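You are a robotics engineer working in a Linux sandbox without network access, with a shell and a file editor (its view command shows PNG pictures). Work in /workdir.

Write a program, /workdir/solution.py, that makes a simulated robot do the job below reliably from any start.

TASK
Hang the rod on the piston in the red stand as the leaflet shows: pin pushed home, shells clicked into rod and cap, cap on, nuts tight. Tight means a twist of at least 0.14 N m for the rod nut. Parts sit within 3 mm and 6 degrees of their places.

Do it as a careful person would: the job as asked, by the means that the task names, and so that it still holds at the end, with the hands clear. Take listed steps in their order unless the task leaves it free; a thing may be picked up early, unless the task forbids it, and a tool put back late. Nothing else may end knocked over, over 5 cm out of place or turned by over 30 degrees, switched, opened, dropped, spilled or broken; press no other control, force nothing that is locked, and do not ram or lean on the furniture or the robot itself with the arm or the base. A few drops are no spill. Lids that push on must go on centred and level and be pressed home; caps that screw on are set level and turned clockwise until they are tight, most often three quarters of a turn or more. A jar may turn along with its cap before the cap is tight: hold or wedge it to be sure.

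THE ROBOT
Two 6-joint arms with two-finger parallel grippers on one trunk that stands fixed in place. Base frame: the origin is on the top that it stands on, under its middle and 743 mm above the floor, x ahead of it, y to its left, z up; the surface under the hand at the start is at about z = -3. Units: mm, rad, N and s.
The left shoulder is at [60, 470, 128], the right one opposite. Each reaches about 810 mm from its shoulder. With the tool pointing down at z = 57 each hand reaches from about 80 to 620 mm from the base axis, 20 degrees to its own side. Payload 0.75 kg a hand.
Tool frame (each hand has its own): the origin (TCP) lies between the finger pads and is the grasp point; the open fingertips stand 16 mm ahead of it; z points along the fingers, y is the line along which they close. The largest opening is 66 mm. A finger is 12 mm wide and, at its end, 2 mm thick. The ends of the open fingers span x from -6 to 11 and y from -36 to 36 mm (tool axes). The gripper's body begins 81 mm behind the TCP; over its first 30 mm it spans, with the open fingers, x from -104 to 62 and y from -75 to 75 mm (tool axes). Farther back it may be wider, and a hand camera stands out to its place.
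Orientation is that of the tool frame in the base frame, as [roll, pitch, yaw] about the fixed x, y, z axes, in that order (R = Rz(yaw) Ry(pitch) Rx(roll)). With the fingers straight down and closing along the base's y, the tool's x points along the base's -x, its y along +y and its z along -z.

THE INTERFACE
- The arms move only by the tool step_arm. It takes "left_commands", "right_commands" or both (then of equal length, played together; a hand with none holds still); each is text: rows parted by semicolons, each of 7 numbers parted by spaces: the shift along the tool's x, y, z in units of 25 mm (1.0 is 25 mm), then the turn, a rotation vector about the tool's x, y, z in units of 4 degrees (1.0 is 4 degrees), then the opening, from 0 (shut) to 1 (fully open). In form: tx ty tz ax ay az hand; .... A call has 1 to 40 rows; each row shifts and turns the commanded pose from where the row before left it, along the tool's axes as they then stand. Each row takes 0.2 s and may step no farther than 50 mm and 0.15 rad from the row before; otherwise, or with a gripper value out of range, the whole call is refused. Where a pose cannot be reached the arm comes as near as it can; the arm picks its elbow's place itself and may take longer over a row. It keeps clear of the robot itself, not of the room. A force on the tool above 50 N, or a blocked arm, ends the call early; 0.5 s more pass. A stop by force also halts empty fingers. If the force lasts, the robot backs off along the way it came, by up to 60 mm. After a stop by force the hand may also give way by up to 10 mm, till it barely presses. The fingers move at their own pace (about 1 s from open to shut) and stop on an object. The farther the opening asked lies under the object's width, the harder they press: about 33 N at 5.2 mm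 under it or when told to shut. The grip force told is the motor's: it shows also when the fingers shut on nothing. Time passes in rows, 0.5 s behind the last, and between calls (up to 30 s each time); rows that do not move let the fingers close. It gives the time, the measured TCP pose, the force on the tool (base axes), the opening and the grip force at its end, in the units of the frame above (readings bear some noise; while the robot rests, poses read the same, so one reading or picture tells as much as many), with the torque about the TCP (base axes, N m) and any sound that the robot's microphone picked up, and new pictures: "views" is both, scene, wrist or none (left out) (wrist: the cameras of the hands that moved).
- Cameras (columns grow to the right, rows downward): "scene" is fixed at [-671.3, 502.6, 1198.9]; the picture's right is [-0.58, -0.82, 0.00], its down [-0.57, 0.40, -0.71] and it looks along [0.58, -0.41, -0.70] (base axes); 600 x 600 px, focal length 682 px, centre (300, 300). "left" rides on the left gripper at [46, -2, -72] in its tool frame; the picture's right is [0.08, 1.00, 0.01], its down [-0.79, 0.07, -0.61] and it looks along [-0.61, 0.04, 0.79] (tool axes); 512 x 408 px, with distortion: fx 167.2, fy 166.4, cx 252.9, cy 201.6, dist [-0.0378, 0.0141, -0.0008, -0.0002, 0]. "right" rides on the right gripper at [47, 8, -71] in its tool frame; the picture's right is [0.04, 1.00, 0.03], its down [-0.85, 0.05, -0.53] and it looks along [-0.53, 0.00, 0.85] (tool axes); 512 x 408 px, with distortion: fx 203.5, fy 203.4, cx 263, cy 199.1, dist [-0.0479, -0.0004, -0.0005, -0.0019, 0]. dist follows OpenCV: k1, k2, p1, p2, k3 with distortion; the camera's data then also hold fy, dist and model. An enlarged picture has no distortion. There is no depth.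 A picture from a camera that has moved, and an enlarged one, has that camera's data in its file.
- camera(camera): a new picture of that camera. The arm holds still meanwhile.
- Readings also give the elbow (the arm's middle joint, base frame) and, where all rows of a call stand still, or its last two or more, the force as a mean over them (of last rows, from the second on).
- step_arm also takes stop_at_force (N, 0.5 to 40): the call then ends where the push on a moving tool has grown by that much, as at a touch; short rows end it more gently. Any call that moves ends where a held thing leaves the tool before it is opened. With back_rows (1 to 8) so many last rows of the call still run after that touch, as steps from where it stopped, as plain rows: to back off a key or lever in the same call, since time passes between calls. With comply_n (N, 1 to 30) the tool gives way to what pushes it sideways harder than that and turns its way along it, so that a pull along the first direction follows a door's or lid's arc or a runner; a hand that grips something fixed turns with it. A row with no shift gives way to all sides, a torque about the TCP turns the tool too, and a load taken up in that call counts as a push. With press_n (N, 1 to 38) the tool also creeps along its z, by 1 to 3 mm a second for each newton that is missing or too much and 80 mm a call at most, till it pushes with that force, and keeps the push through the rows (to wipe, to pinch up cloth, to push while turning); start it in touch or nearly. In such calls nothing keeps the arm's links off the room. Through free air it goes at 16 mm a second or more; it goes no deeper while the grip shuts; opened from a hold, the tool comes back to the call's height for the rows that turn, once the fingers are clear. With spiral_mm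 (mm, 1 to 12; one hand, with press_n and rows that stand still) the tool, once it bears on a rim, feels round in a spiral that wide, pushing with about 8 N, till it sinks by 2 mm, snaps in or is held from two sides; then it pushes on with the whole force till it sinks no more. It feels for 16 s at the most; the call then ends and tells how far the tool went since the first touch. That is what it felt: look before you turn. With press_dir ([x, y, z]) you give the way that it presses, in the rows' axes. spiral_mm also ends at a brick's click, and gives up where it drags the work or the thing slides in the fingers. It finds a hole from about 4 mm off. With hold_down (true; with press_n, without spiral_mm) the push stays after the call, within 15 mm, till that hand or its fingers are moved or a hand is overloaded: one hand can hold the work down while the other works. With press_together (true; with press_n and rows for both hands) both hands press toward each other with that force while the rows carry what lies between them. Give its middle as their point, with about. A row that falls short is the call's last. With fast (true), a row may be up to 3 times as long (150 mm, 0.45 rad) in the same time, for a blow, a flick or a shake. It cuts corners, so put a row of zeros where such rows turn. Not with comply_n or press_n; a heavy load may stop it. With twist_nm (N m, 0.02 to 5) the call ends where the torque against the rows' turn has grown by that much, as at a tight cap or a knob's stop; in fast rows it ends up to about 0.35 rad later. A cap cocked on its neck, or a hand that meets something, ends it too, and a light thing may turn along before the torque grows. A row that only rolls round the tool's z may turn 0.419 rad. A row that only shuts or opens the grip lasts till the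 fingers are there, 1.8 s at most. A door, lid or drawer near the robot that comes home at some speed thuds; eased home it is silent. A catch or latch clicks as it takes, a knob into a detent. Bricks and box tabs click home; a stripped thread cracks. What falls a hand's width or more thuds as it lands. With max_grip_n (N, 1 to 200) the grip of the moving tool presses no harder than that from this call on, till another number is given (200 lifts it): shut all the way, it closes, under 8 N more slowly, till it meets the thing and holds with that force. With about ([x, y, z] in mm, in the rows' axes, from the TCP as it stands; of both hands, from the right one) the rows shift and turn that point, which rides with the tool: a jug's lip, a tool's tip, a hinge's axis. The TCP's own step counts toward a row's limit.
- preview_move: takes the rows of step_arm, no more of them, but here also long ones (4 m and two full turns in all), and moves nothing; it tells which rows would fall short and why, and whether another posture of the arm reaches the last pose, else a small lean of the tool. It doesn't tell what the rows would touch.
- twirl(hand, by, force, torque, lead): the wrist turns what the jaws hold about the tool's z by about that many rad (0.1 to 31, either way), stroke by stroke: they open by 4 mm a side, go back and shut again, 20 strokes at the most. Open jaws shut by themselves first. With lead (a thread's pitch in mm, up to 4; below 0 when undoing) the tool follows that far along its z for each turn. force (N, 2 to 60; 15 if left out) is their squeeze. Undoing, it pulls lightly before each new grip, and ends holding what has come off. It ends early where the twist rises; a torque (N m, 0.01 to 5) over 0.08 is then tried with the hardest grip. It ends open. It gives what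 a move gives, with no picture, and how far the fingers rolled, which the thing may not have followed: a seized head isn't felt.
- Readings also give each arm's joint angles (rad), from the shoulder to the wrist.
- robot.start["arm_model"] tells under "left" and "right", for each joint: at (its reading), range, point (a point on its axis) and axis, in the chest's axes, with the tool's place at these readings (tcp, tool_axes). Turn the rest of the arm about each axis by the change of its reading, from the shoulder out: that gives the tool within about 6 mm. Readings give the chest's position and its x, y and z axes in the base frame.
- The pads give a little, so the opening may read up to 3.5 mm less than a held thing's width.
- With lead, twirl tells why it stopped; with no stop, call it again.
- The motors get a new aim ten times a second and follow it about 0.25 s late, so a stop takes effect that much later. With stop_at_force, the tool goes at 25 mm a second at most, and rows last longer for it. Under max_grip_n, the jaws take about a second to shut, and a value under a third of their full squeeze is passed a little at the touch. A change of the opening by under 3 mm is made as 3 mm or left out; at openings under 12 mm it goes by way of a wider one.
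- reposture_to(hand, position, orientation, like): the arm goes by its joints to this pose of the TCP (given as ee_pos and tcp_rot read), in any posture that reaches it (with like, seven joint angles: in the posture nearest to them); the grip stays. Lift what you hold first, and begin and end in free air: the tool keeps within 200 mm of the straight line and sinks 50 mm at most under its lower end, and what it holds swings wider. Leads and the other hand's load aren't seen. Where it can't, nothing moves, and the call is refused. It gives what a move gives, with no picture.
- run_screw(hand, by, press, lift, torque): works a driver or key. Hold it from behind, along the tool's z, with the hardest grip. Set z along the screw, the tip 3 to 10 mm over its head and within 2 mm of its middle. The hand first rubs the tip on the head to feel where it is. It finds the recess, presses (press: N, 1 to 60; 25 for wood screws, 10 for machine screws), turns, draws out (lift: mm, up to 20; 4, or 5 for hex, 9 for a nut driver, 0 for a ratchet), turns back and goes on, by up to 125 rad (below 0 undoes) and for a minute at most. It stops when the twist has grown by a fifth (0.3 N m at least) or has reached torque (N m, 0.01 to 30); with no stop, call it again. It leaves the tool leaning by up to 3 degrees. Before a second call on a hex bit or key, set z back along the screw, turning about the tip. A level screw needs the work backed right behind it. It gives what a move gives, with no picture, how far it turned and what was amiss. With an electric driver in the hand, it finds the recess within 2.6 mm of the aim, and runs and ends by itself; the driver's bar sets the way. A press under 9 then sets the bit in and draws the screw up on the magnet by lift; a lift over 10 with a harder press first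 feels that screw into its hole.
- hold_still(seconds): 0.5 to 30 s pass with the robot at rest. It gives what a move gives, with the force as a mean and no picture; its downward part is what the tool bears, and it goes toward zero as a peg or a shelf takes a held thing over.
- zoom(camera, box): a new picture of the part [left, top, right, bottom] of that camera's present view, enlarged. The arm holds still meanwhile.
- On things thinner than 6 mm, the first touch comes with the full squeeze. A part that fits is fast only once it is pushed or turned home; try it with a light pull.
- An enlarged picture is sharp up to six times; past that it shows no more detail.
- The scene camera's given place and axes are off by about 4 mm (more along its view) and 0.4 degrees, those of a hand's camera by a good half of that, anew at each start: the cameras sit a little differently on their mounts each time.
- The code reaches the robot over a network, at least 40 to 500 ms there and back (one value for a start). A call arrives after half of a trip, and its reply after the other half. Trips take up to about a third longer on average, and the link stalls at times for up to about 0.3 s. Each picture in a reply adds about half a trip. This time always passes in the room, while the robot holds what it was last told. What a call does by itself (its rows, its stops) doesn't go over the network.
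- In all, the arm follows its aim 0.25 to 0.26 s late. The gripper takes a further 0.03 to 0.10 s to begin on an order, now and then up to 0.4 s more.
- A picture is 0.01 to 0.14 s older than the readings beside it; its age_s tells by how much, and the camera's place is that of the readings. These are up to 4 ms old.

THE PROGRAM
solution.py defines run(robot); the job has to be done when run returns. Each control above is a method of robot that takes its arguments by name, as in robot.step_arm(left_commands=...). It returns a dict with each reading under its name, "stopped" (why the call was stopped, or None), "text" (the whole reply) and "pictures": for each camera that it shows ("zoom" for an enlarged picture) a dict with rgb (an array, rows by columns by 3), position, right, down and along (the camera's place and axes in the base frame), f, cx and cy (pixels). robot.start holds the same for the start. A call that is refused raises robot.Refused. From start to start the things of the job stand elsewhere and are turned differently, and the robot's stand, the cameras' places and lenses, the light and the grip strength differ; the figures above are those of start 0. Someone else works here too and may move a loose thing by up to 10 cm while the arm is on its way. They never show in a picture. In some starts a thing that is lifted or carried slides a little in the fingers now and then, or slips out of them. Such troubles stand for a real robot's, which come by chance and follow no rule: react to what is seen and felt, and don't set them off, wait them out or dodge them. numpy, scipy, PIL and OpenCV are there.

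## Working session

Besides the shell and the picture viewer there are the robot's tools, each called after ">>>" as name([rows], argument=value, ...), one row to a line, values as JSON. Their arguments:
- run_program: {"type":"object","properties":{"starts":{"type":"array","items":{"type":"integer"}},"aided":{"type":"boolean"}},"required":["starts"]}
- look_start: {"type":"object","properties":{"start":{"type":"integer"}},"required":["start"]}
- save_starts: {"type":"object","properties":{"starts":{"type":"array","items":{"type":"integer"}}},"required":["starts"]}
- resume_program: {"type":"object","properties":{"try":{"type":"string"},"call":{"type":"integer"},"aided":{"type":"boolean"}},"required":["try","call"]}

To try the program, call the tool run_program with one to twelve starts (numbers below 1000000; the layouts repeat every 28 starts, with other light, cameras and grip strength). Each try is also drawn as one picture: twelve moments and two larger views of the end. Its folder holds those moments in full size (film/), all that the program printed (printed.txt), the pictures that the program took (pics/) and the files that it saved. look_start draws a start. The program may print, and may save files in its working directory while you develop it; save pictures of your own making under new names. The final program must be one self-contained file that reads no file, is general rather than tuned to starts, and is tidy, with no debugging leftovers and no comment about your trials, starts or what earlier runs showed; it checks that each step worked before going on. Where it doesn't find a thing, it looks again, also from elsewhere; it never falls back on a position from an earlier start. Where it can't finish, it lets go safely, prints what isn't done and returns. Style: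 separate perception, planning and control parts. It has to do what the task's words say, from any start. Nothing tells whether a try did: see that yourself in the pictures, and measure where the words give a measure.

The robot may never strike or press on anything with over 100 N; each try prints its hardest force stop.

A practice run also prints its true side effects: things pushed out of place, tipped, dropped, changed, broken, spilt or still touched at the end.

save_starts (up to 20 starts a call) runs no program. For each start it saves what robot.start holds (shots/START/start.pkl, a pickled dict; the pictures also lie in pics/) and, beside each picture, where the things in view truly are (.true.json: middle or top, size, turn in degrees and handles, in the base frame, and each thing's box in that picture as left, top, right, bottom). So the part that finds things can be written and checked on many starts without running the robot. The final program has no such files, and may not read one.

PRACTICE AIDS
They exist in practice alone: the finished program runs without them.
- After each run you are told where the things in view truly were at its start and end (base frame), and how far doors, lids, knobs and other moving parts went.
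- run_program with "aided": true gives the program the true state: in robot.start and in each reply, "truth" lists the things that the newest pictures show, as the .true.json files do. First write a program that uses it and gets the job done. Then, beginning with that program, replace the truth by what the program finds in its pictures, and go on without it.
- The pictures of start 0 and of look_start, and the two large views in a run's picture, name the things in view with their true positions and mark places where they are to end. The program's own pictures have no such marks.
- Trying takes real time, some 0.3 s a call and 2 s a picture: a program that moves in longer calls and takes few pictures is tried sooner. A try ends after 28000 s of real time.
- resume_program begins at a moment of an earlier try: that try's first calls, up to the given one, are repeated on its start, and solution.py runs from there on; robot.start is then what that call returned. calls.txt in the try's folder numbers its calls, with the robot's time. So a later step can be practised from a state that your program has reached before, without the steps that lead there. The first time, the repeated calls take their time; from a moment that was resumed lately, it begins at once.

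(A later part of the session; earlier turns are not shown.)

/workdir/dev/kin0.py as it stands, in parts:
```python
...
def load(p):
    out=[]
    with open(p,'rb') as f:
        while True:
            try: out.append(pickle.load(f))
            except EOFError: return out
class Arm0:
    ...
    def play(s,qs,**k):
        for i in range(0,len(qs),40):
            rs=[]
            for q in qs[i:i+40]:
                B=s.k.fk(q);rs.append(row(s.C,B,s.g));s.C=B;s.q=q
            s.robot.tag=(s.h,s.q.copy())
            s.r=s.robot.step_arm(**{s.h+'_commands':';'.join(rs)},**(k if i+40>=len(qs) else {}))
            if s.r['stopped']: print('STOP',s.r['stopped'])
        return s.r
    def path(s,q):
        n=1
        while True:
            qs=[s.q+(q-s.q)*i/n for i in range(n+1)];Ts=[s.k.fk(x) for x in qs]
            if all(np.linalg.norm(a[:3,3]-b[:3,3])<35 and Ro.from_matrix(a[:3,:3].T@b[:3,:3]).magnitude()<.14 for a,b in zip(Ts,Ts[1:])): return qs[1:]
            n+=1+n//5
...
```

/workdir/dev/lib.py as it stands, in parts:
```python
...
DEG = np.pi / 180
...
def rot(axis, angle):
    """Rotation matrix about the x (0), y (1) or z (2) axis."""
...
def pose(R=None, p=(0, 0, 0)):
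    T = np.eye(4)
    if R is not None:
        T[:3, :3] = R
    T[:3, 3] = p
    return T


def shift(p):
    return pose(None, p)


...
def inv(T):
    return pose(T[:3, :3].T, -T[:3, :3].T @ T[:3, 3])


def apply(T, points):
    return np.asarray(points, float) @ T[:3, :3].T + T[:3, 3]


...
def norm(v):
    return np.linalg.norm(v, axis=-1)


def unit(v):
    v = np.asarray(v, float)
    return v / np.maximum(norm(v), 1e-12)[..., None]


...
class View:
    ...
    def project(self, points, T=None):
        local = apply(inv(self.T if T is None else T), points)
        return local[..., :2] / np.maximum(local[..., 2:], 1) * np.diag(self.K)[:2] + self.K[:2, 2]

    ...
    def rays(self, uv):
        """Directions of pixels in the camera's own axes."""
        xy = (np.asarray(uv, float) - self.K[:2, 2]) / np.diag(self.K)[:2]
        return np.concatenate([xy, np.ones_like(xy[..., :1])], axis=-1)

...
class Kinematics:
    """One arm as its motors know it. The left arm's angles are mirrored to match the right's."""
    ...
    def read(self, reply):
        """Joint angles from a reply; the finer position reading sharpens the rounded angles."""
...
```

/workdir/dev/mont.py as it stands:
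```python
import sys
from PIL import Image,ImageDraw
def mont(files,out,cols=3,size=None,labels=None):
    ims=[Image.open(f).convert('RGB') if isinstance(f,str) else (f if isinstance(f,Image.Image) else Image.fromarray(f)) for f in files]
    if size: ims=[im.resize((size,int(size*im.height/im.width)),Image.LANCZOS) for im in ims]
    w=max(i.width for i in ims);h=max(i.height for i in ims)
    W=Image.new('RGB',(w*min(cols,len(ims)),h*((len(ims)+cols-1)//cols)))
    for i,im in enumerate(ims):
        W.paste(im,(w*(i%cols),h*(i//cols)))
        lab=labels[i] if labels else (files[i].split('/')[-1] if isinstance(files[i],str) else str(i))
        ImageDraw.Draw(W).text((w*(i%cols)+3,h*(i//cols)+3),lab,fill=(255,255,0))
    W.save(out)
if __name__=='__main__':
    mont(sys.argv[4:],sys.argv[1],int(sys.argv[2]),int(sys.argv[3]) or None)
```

View /workdir/view/a.png

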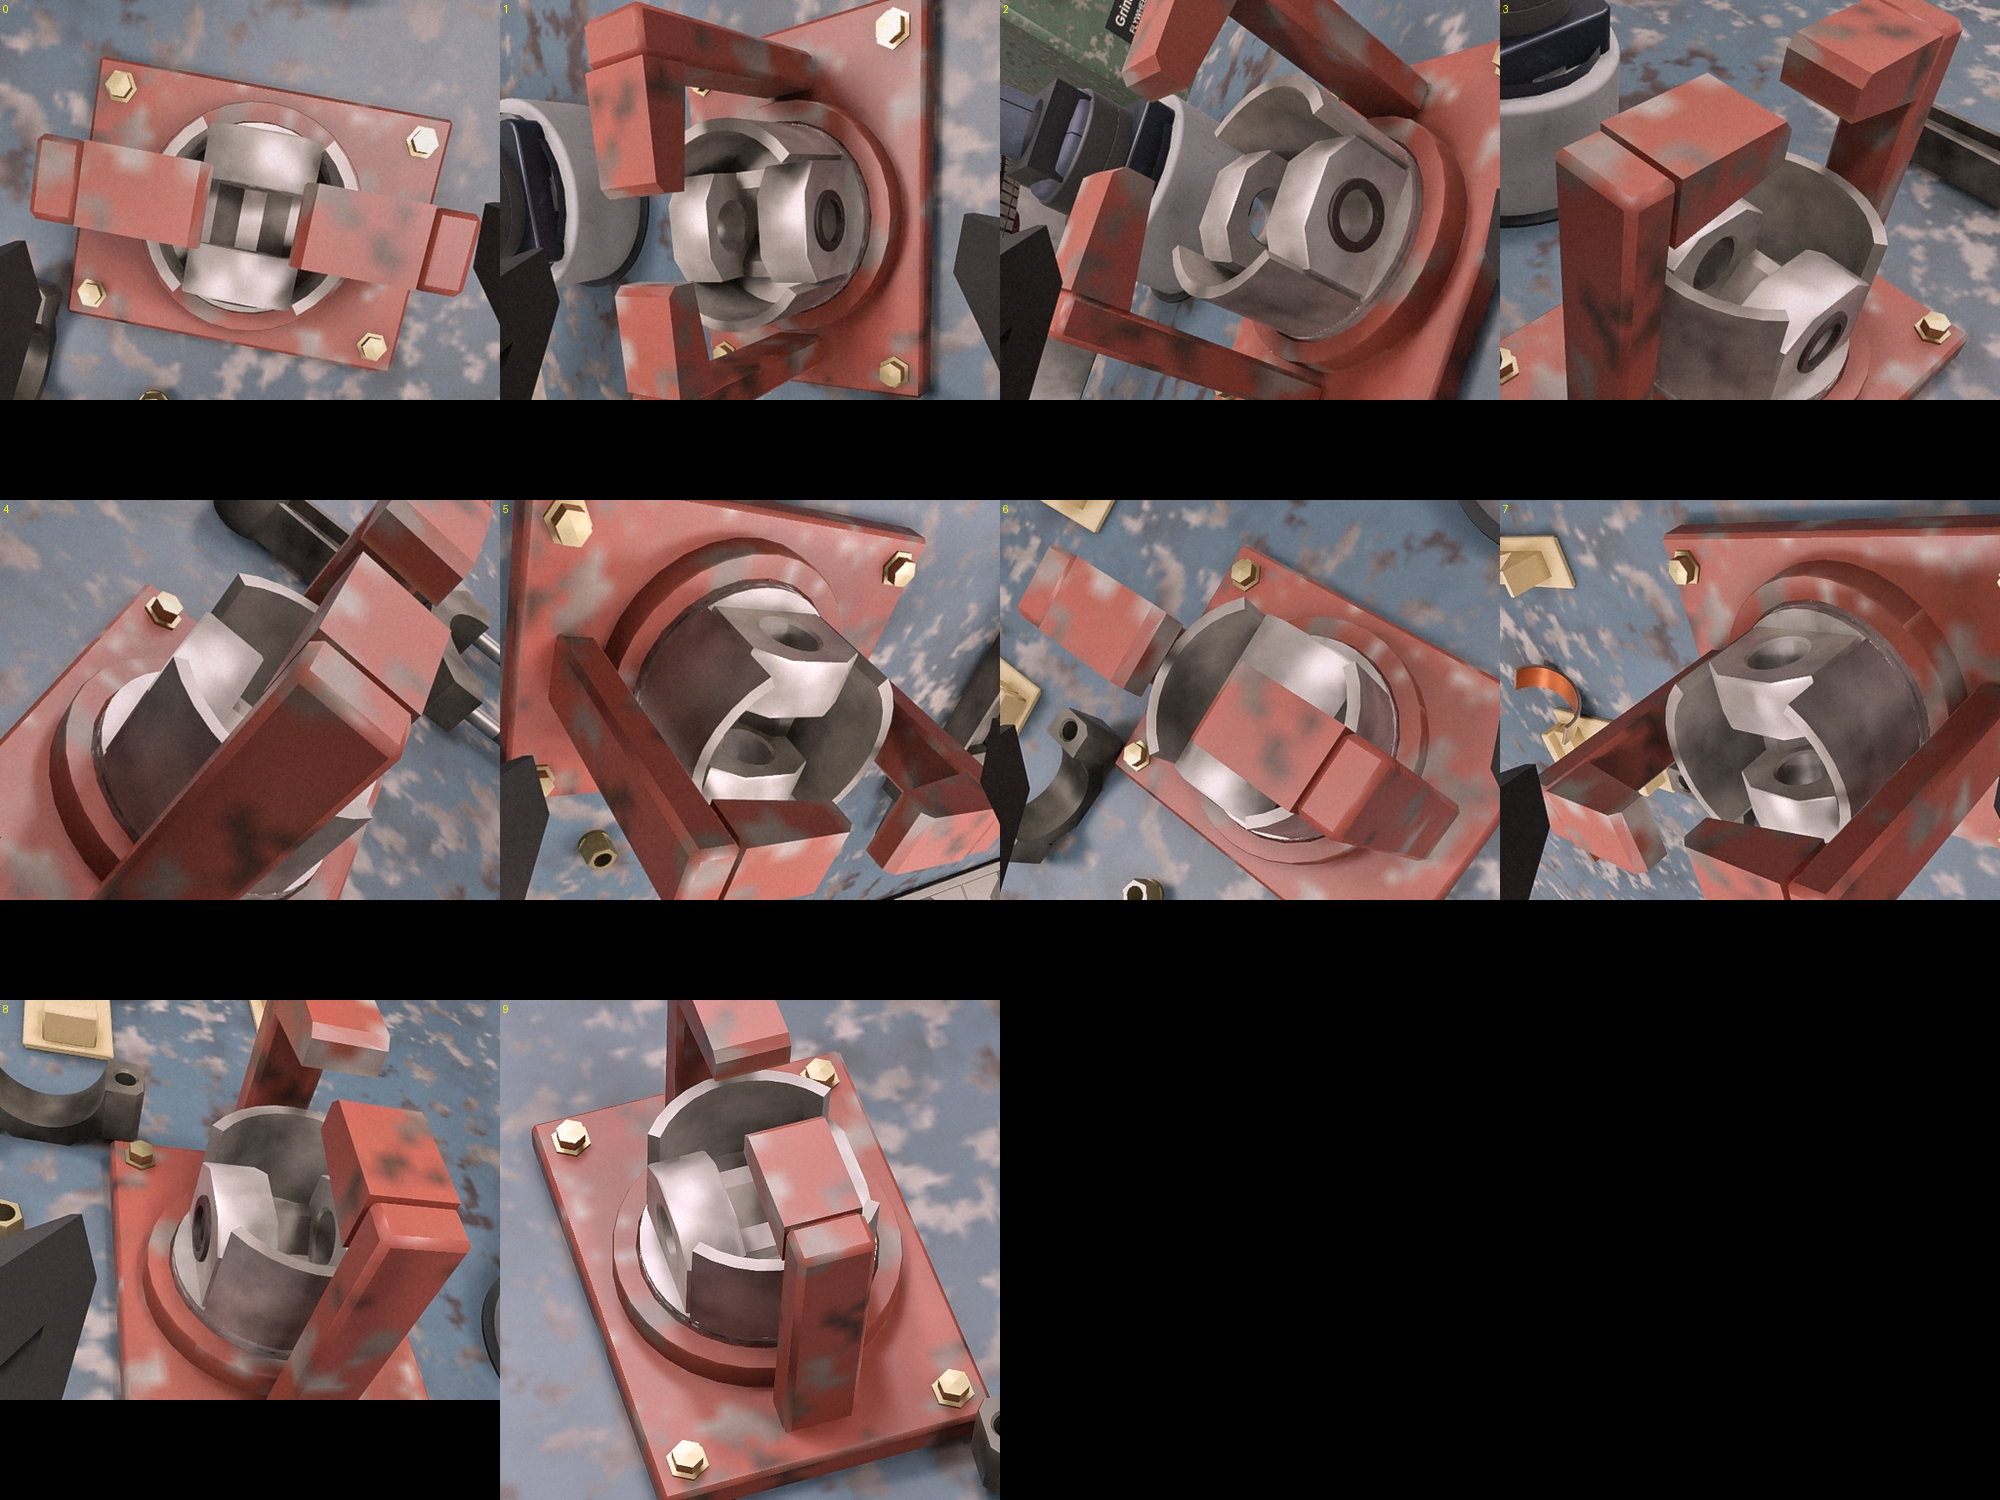

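View /workdir/start0/pics/000_scene.png

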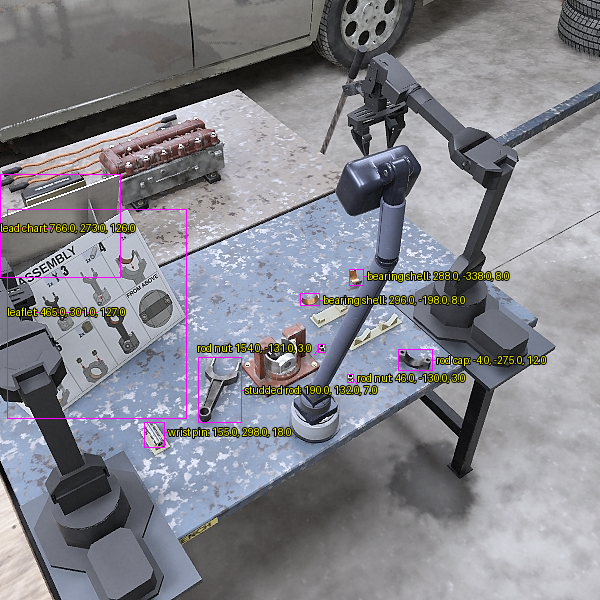

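```bash
cd /workdir && cat > dev/v1.py <<'E'
import sys,pickle;sys.path.insert(0,'/workdir/dev')
from lib import *
from mont import mont
B,C,Z,tr=pickle.load(open(sys.argv[1]+'/geo.pkl','rb'))
mont([v.rgb[:410] if v.rgb.shape[0]<500 else v.rgb[60:540] for n in sys.argv[2:] for v in Z[n]],'view/a.png',4,500,[n+str(i) for n in sys.argv[2:] for i in range(len(Z[n]))])
E
python3 dev/v1.py runs/009_start15 rod pin 'rod cap'; cp view/a.png view/b.png;  python3 dev/v1.py runs/009_start15 'bearing shell' 'rod nut' nests fingers
```

```text
(no output)
```

View /workdir/view/b.png

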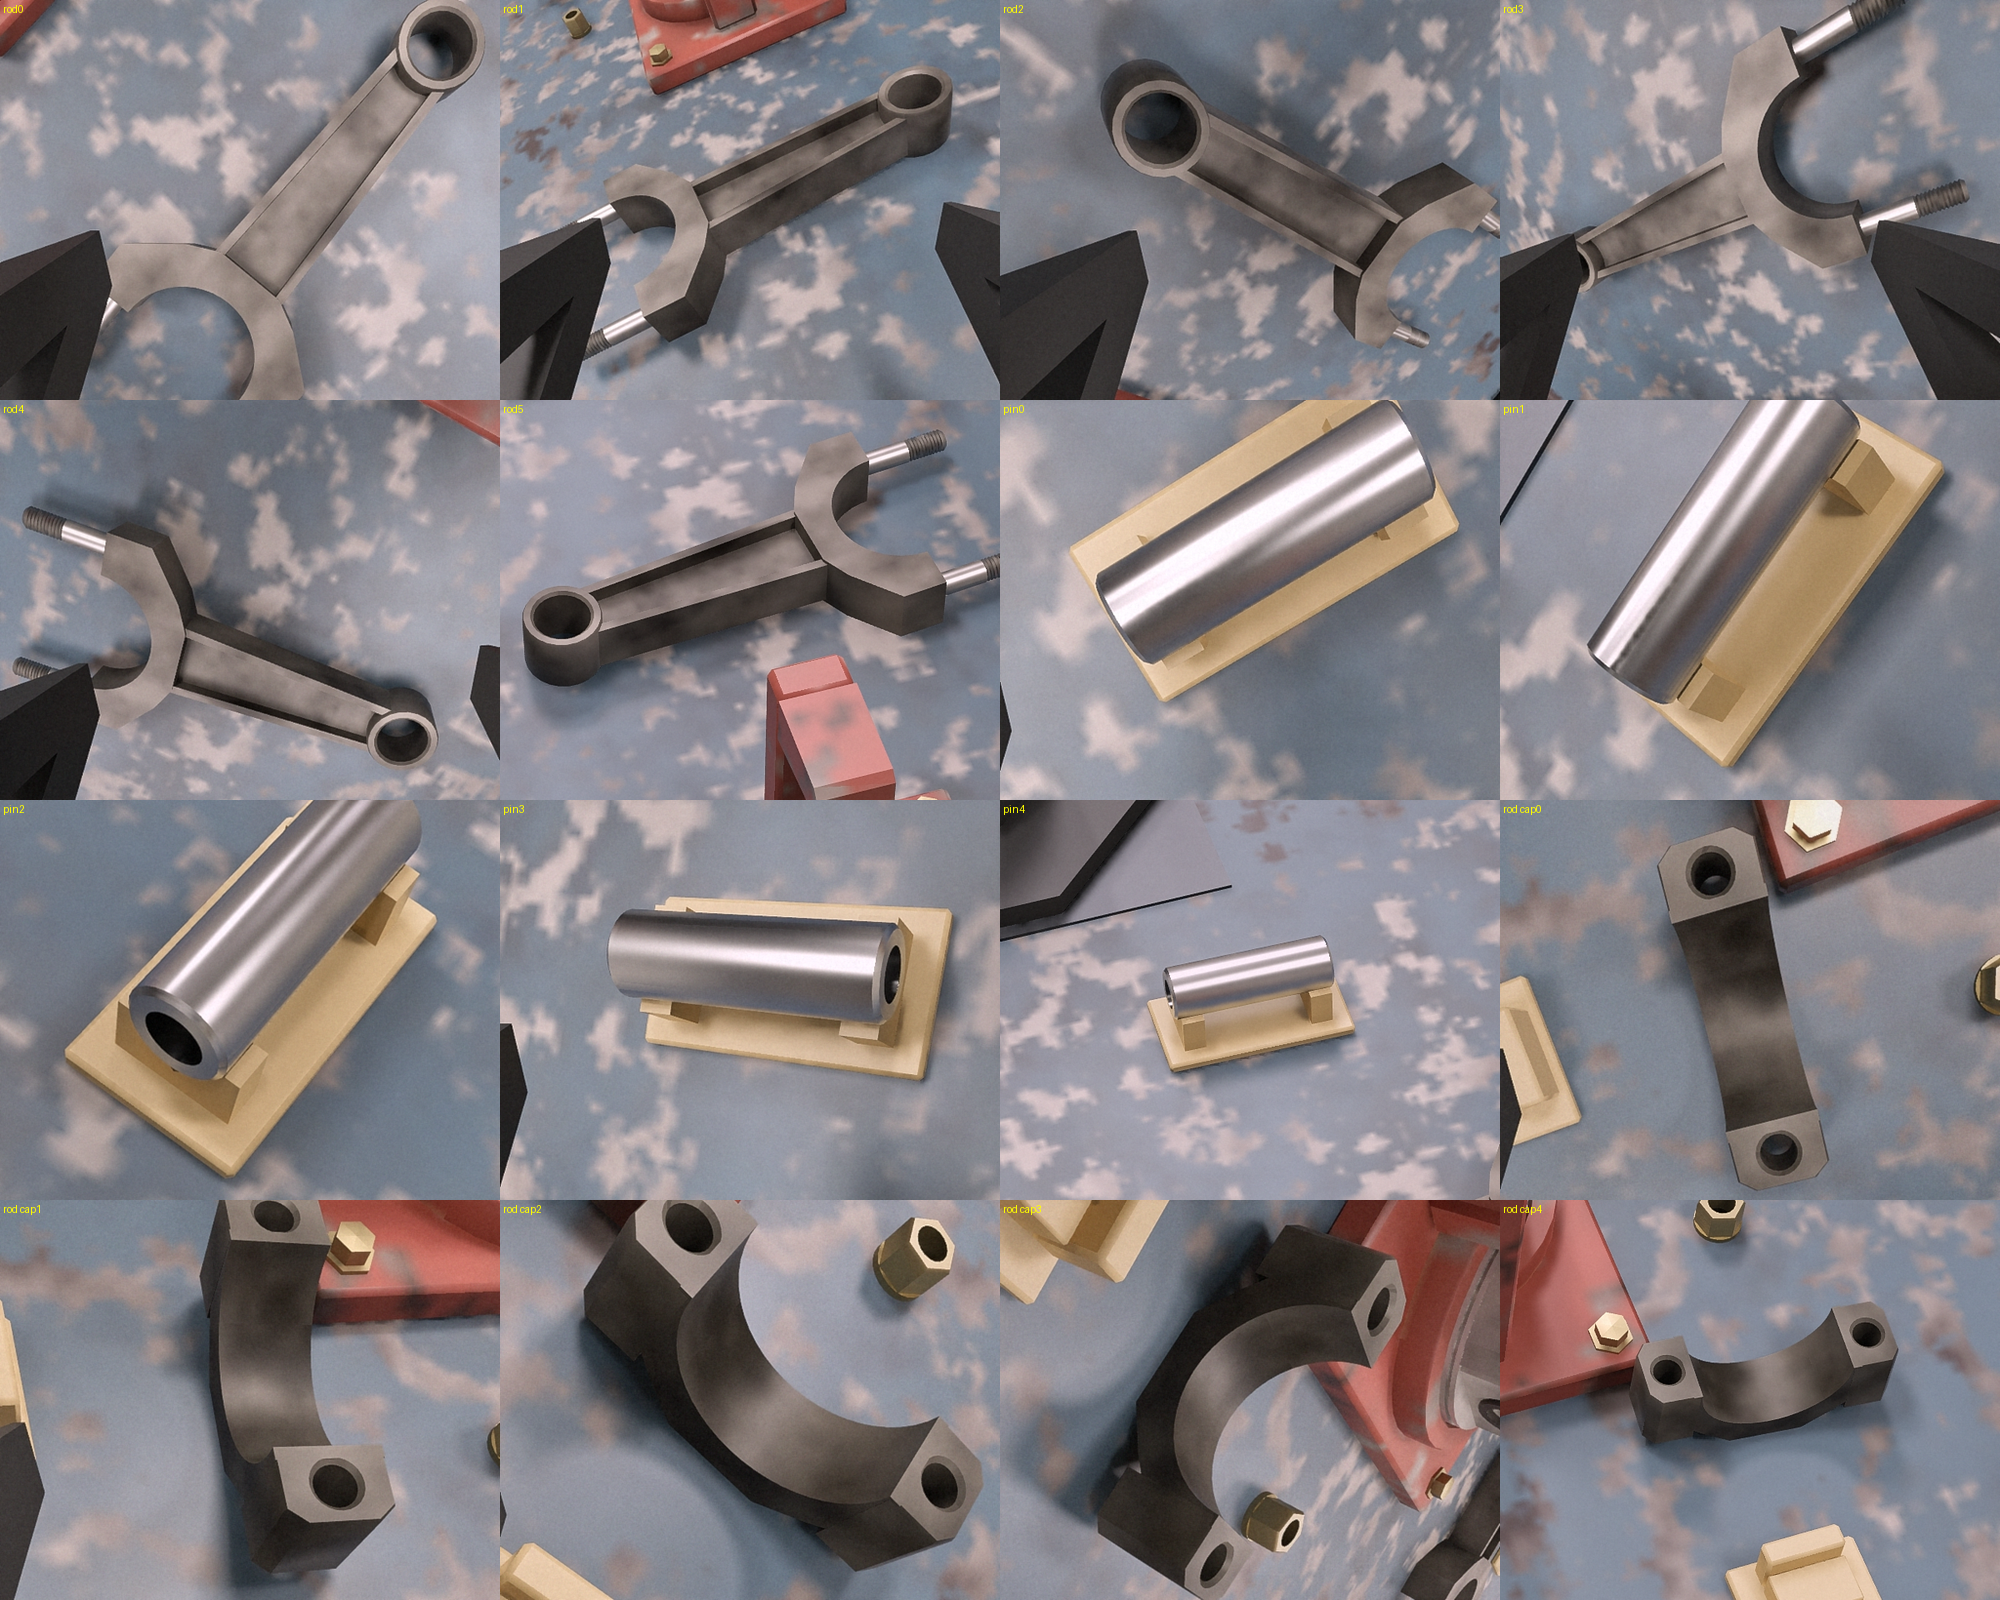

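View /workdir/view/a.png

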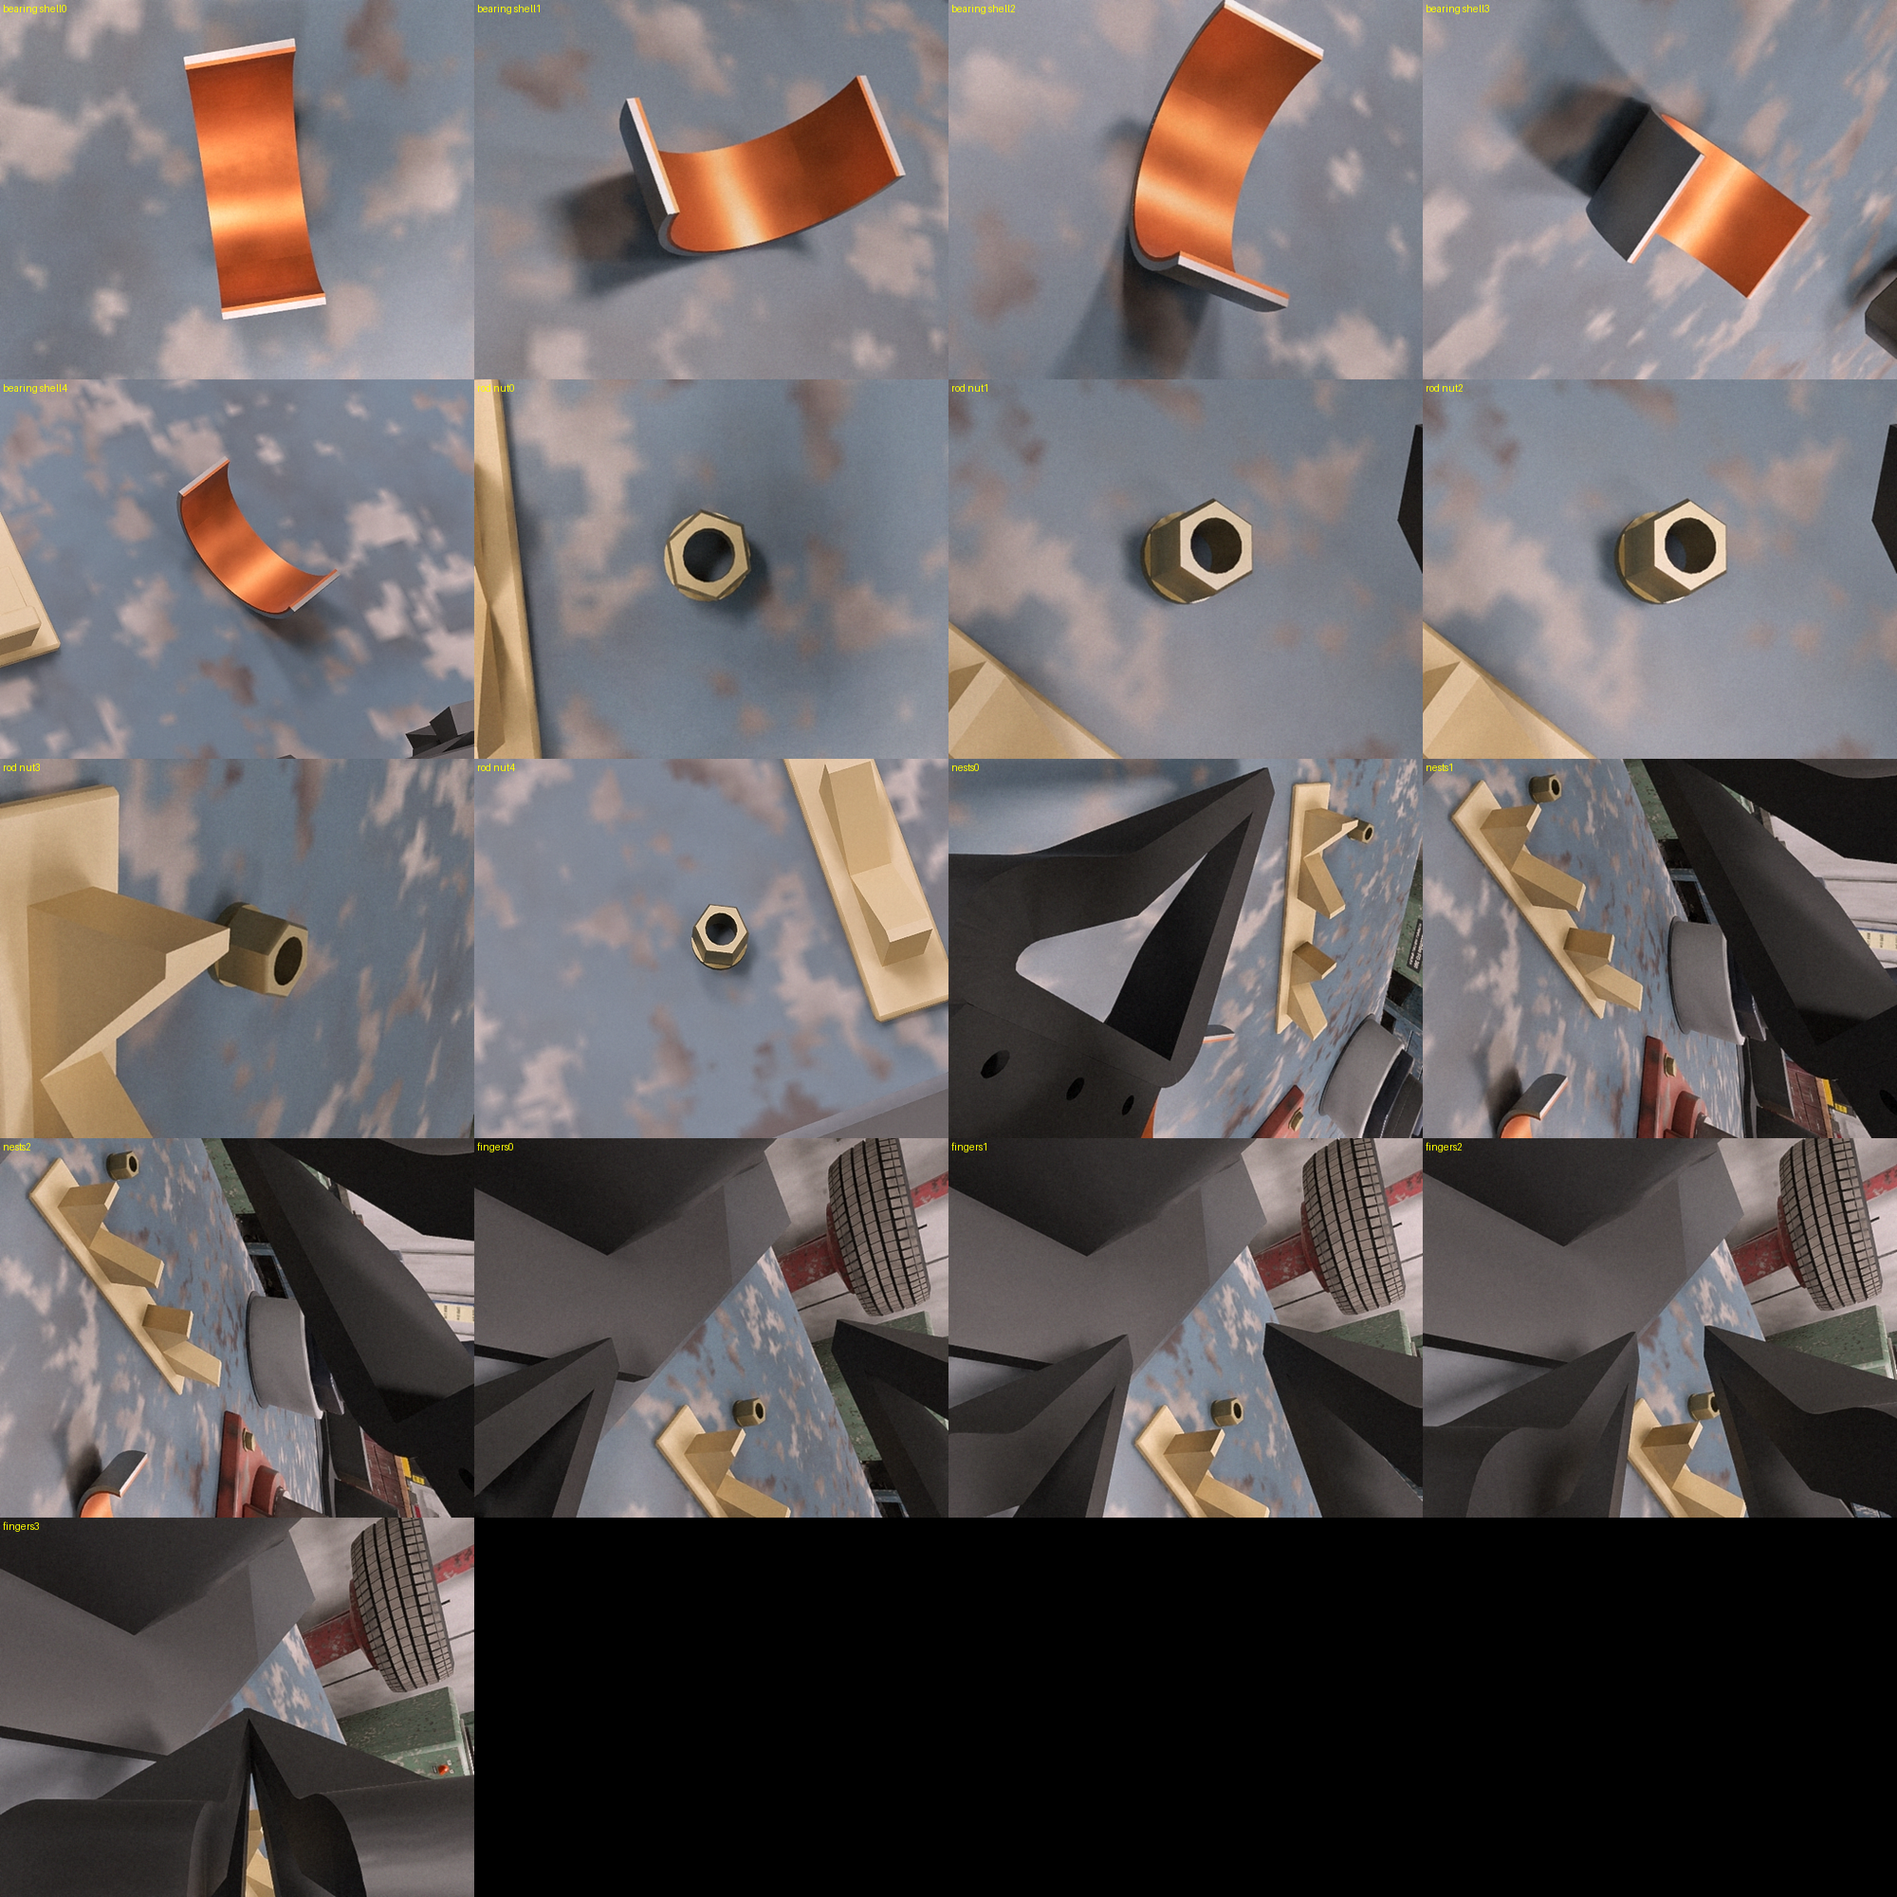

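```bash
cd /workdir && cat runs/009_start15/printed.txt | head -20; python3 - <<'E'
import sys;sys.path.insert(0,'/workdir/dev')
from lib import *
from kin0 import load
np.set_printoptions(precision=2,suppress=True,linewidth=200)
L=load('runs/009_start15/log.pkl');K=Kinematics('right',L[0][3])
for i,(n,t,k,r) in enumerate(L):
    if n=='step_arm' and t[0]=='right' and np.abs(K.read(r)-t[1]).max()>0.05: print(i,t[1],K.read(r),r['stopped'],r['text'][:230].replace('\n',' | '))
E
```

```text
unreachable
unreachable
no view right stand 180 65
70 [ 0.34  0.03  2.59  0.57  1.43 -0.28] [ 0.82 -0.07  2.48  0.35  1.42 -0.18] None t: 152.6 | left_ee_pos: [312.2, 472.3, 337.4] | left_tcp_rot: [-3.115, 0.035, 3.13] | left_wrist_force: [-3.9, -0.6, -3.9] | left_wrist_torque: [-0.04, 0.08, -0.06] | left_width: 65.9 | left_finger_force: 0.0 | left_joint angles: [-0.031, -0.31
72 [ 0.24 -1.29  2.97  0.59  1.51 -0.12] [ 0.82 -0.07  2.48  0.35  1.42 -0.18] None t: 154.0 | left_ee_pos: [312.2, 472.3, 337.4] | left_tcp_rot: [-3.115, 0.035, 3.13] | left_wrist_force: [-2.3, 0.2, -3.9] | left_wrist_torque: [-0.05, 0.11, -0.08] | left_width: 65.9 | left_finger_force: 0.0 | left_joint angles: [-0.031, -0.312
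74 [-0.33 -0.76  2.96  0.48  1.51 -1.84] [ 0.65  0.13  2.41  0.32  1.47 -1.33] None t: 157.3 | left_ee_pos: [312.2, 472.3, 337.4] | left_tcp_rot: [-3.115, 0.035, 3.13] | left_wrist_force: [-2.8, -1.2, -3.8] | left_mean force: [-3.02, -0.29, -3.53] | left_wrist_torque: [0.0, 0.06, -0.07] | left_width: 65.9 | left_finger_force: 
76 [ 1.51 -0.42  2.29 -0.37  1.17 -1.76] [ 0.69  0.17  2.36  0.24  1.54 -1.41] None t: 158.9 | left_ee_pos: [312.2, 472.3, 337.4] | left_tcp_rot: [-3.115, 0.035, 3.13] | left_wrist_force: [-3.4, 0.2, -3.4] | left_wrist_torque: [-0.04, 0.06, -0.09] | left_width: 65.9 | left_finger_force: 0.1 | left_joint angles: [-0.031, -0.312
78 [0.69 0.52 1.64 0.44 1.96 0.04] [ 0.51  0.29  2.42  0.34  1.56 -0.97] None t: 161.4 | left_ee_pos: [312.2, 472.3, 337.4] | left_tcp_rot: [-3.115, 0.035, 3.13] | left_wrist_force: [-2.9, 0.9, -3.3] | left_wrist_torque: [-0.06, 0.06, -0.07] | left_width: 65.9 | left_finger_force: 0.0 | left_joint angles: [-0.031, -0.312
80 [ 0.11 -0.06  2.52  0.86  1.44  0.11] [ 0.5   0.3   2.42  0.35  1.56 -0.97] None t: 162.8 | left_ee_pos: [312.2, 472.3, 337.4] | left_tcp_rot: [-3.115, 0.035, 3.13] | left_wrist_force: [-2.6, -1.0, -3.7] | left_wrist_torque: [-0.04, 0.08, -0.12] | left_width: 65.9 | left_finger_force: 0.0 | left_joint angles: [-0.031, -0.31
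82 [ 0.11 -0.06  2.52  0.86  1.44  0.11] [ 0.5   0.3   2.42  0.35  1.56 -0.97] None t: 164.5 | left_ee_pos: [312.2, 472.3, 337.4] | left_tcp_rot: [-3.115, 0.035, 3.13] | left_wrist_force: [-2.9, -0.1, -3.7] | left_mean force: [-3.19, -0.57, -3.81] | left_wrist_torque: [-0.08, 0.06, -0.07] | left_width: 65.9 | left_finger_force
84 [ 0.11 -0.06  2.52  0.86  1.44  0.11] [ 0.49  0.3   2.42  0.34  1.56 -0.97] None t: 166.6 | left_ee_pos: [312.2, 472.3, 337.4] | left_tcp_rot: [-3.115, 0.035, 3.13] | left_wrist_force: [-3.2, -0.9, -4.0] | left_mean force: [-3.15, -0.7, -3.66] | left_wrist_torque: [-0.04, 0.05, -0.07] | left_width: 65.9 | left_finger_force:
86 [ 0.11 -0.06  2.52  0.86  1.44  0.11] [ 0.49  0.3   2.42  0.35  1.55 -0.97] None t: 168.5 | left_ee_pos: [312.2, 472.3, 337.4] | left_tcp_rot: [-3.115, 0.035, 3.13] | left_wrist_force: [-2.5, 0.1, -3.8] | left_mean force: [-3.06, -0.15, -3.6] | left_wrist_torque: [-0.05, 0.03, -0.08] | left_width: 65.9 | left_finger_force: 
88 [ 0.11 -0.06  2.52  0.86  1.44  0.11] [ 0.49  0.3   2.43  0.35  1.56 -0.97] None t: 170.4 | left_ee_pos: [312.2, 472.3, 337.4] | left_tcp_rot: [-3.115, 0.035, 3.13] | left_wrist_force: [-3.1, 0.0, -4.0] | left_mean force: [-3.18, -0.35, -3.42] | left_wrist_torque: [-0.04, 0.07, -0.06] | left_width: 65.9 | left_finger_force:
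90 [ 0.  -0.3  1.5  0.   1.9  0. ] [-0.08 -0.    1.66  0.54  1.81 -1.37] None t: 174.3 | left_ee_pos: [312.2, 472.3, 337.4] | left_tcp_rot: [-3.115, 0.035, 3.13] | left_wrist_force: [-3.4, -1.3, -4.9] | left_wrist_torque: [-0.04, 0.08, -0.13] | left_width: 65.9 | left_finger_force: 0.1 | left_joint angles: [-0.031, -0.31
```

```bash
cd /workdir && cat > dev/rect.py <<'E'
import sys,pickle;sys.path.insert(0,'/workdir/dev')
from lib import *
from mont import mont
def rect(v,P,x0,x1,y0,y1,s=6,g=10):
    """plane P's (x,y); x to the right, y up"""
    W,H=int((x1-x0)*s),int((y1-y0)*s)
    A=np.array([[1/s,0,x0],[0,-1/s,y1],[0,0,0],[0,0,1]])
    im=cv2.warpPerspective(v.rgb,v.K@(inv(v.T)@P)[:3]@A,(W,H),flags=cv2.INTER_CUBIC|cv2.WARP_INVERSE_MAP)
    im=(255*(im/255.)**.7).astype(np.uint8);ov=im.copy()
    for x in range(int(np.ceil(x0/g))*g,int(x1)+1,g): cv2.line(ov,(int(round((x-x0)*s)),0),(int(round((x-x0)*s)),H),(0,255,0),1)
    for y in range(int(np.ceil(y0/g))*g,int(y1)+1,g): cv2.line(ov,(0,int(round((y1-y)*s))),(W,int(round((y1-y)*s))),(0,255,0),1)
    im=cv2.addWeighted(im,.7,ov,.3,0)
    for x in range(int(np.ceil(x0/g))*g,int(x1)+1,g): cv2.putText(im,str(x),(int((x-x0)*s)+1,H-3),0,.35,(255,255,0))
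    for y in range(int(np.ceil(y0/g))*g,int(y1)+1,g): cv2.putText(im,str(y),(1,int((y1-y)*s)-1),0,.35,(255,255,0))
    return im
def tri(obs):
    A=np.zeros((3,3));b=np.zeros(3)
    for v,uv in obs:
        d=unit(v.T[:3,:3]@v.rays(uv));M=np.eye(3)-np.outer(d,d);A+=M;b+=M@v.T[:3,3]
    p=np.linalg.solve(A,b);return p,max(norm(v.project(p)-uv) for v,uv in obs)
E
python3 - <<'E'
import sys;sys.path.insert(0,'/workdir/dev')
from rect import *
np.set_printoptions(precision=1,suppress=True,linewidth=200)
B,C,Z,tr=pickle.load(open('runs/009_start15/geo.pkl','rb'));print(B.z)
V=Z['stand']
def m(x,y):
    i=int(y//500)*4+int(x//500);v=V[i];s=v.size[0]/500;return v,np.array([x%500+.5,y%500+.5])*s-.5
S=pose(rot(2,-2*DEG),[151,-28,B.z])
for n,o in dict(bolt=[(892,27),(1935,323),(1954-1000,1385)][:2],bolt2=[(894,372),(140,1153)],clip=[(830,216),(1357,215),(1820,341),(203,1224)],hole=[(789,633),(1777,655)],boltb=[(567,524),(1683,570)]).items():
    p,e=tri([m(*a) for a in o]);print(n,apply(inv(S),p),e)
ims=[rect(V[0],S@shift([0,0,z]),-65,65,-80,80,5) for z in (12,66,104)]
YZ=pose(np.array([[0,0,1],[1,0,0],[0,1,0.]]))
ims+=[rect(V[2],S@shift([x,0,0])@YZ,-65,65,0,120,5) for x in (30,12)]+[rect(V[5],S@shift([-30,0,0])@YZ,-65,65,0,120,5)]
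mont(ims,'view/a.png',3)
E
```

```text
-0.6767075869864834
bolt [49.1 63.3 16.1] 1.7970036279295762
bolt2 [ 48.5 -63.4  15.4] 0.9657749115918512
clip [35.9  0.1 42.3] 4.359868700305387
hole [-25.7  -0.1  41.4] 1.4901668941537471
boltb [-39.3 -63.9  14.3] 0.5287393581387421
```

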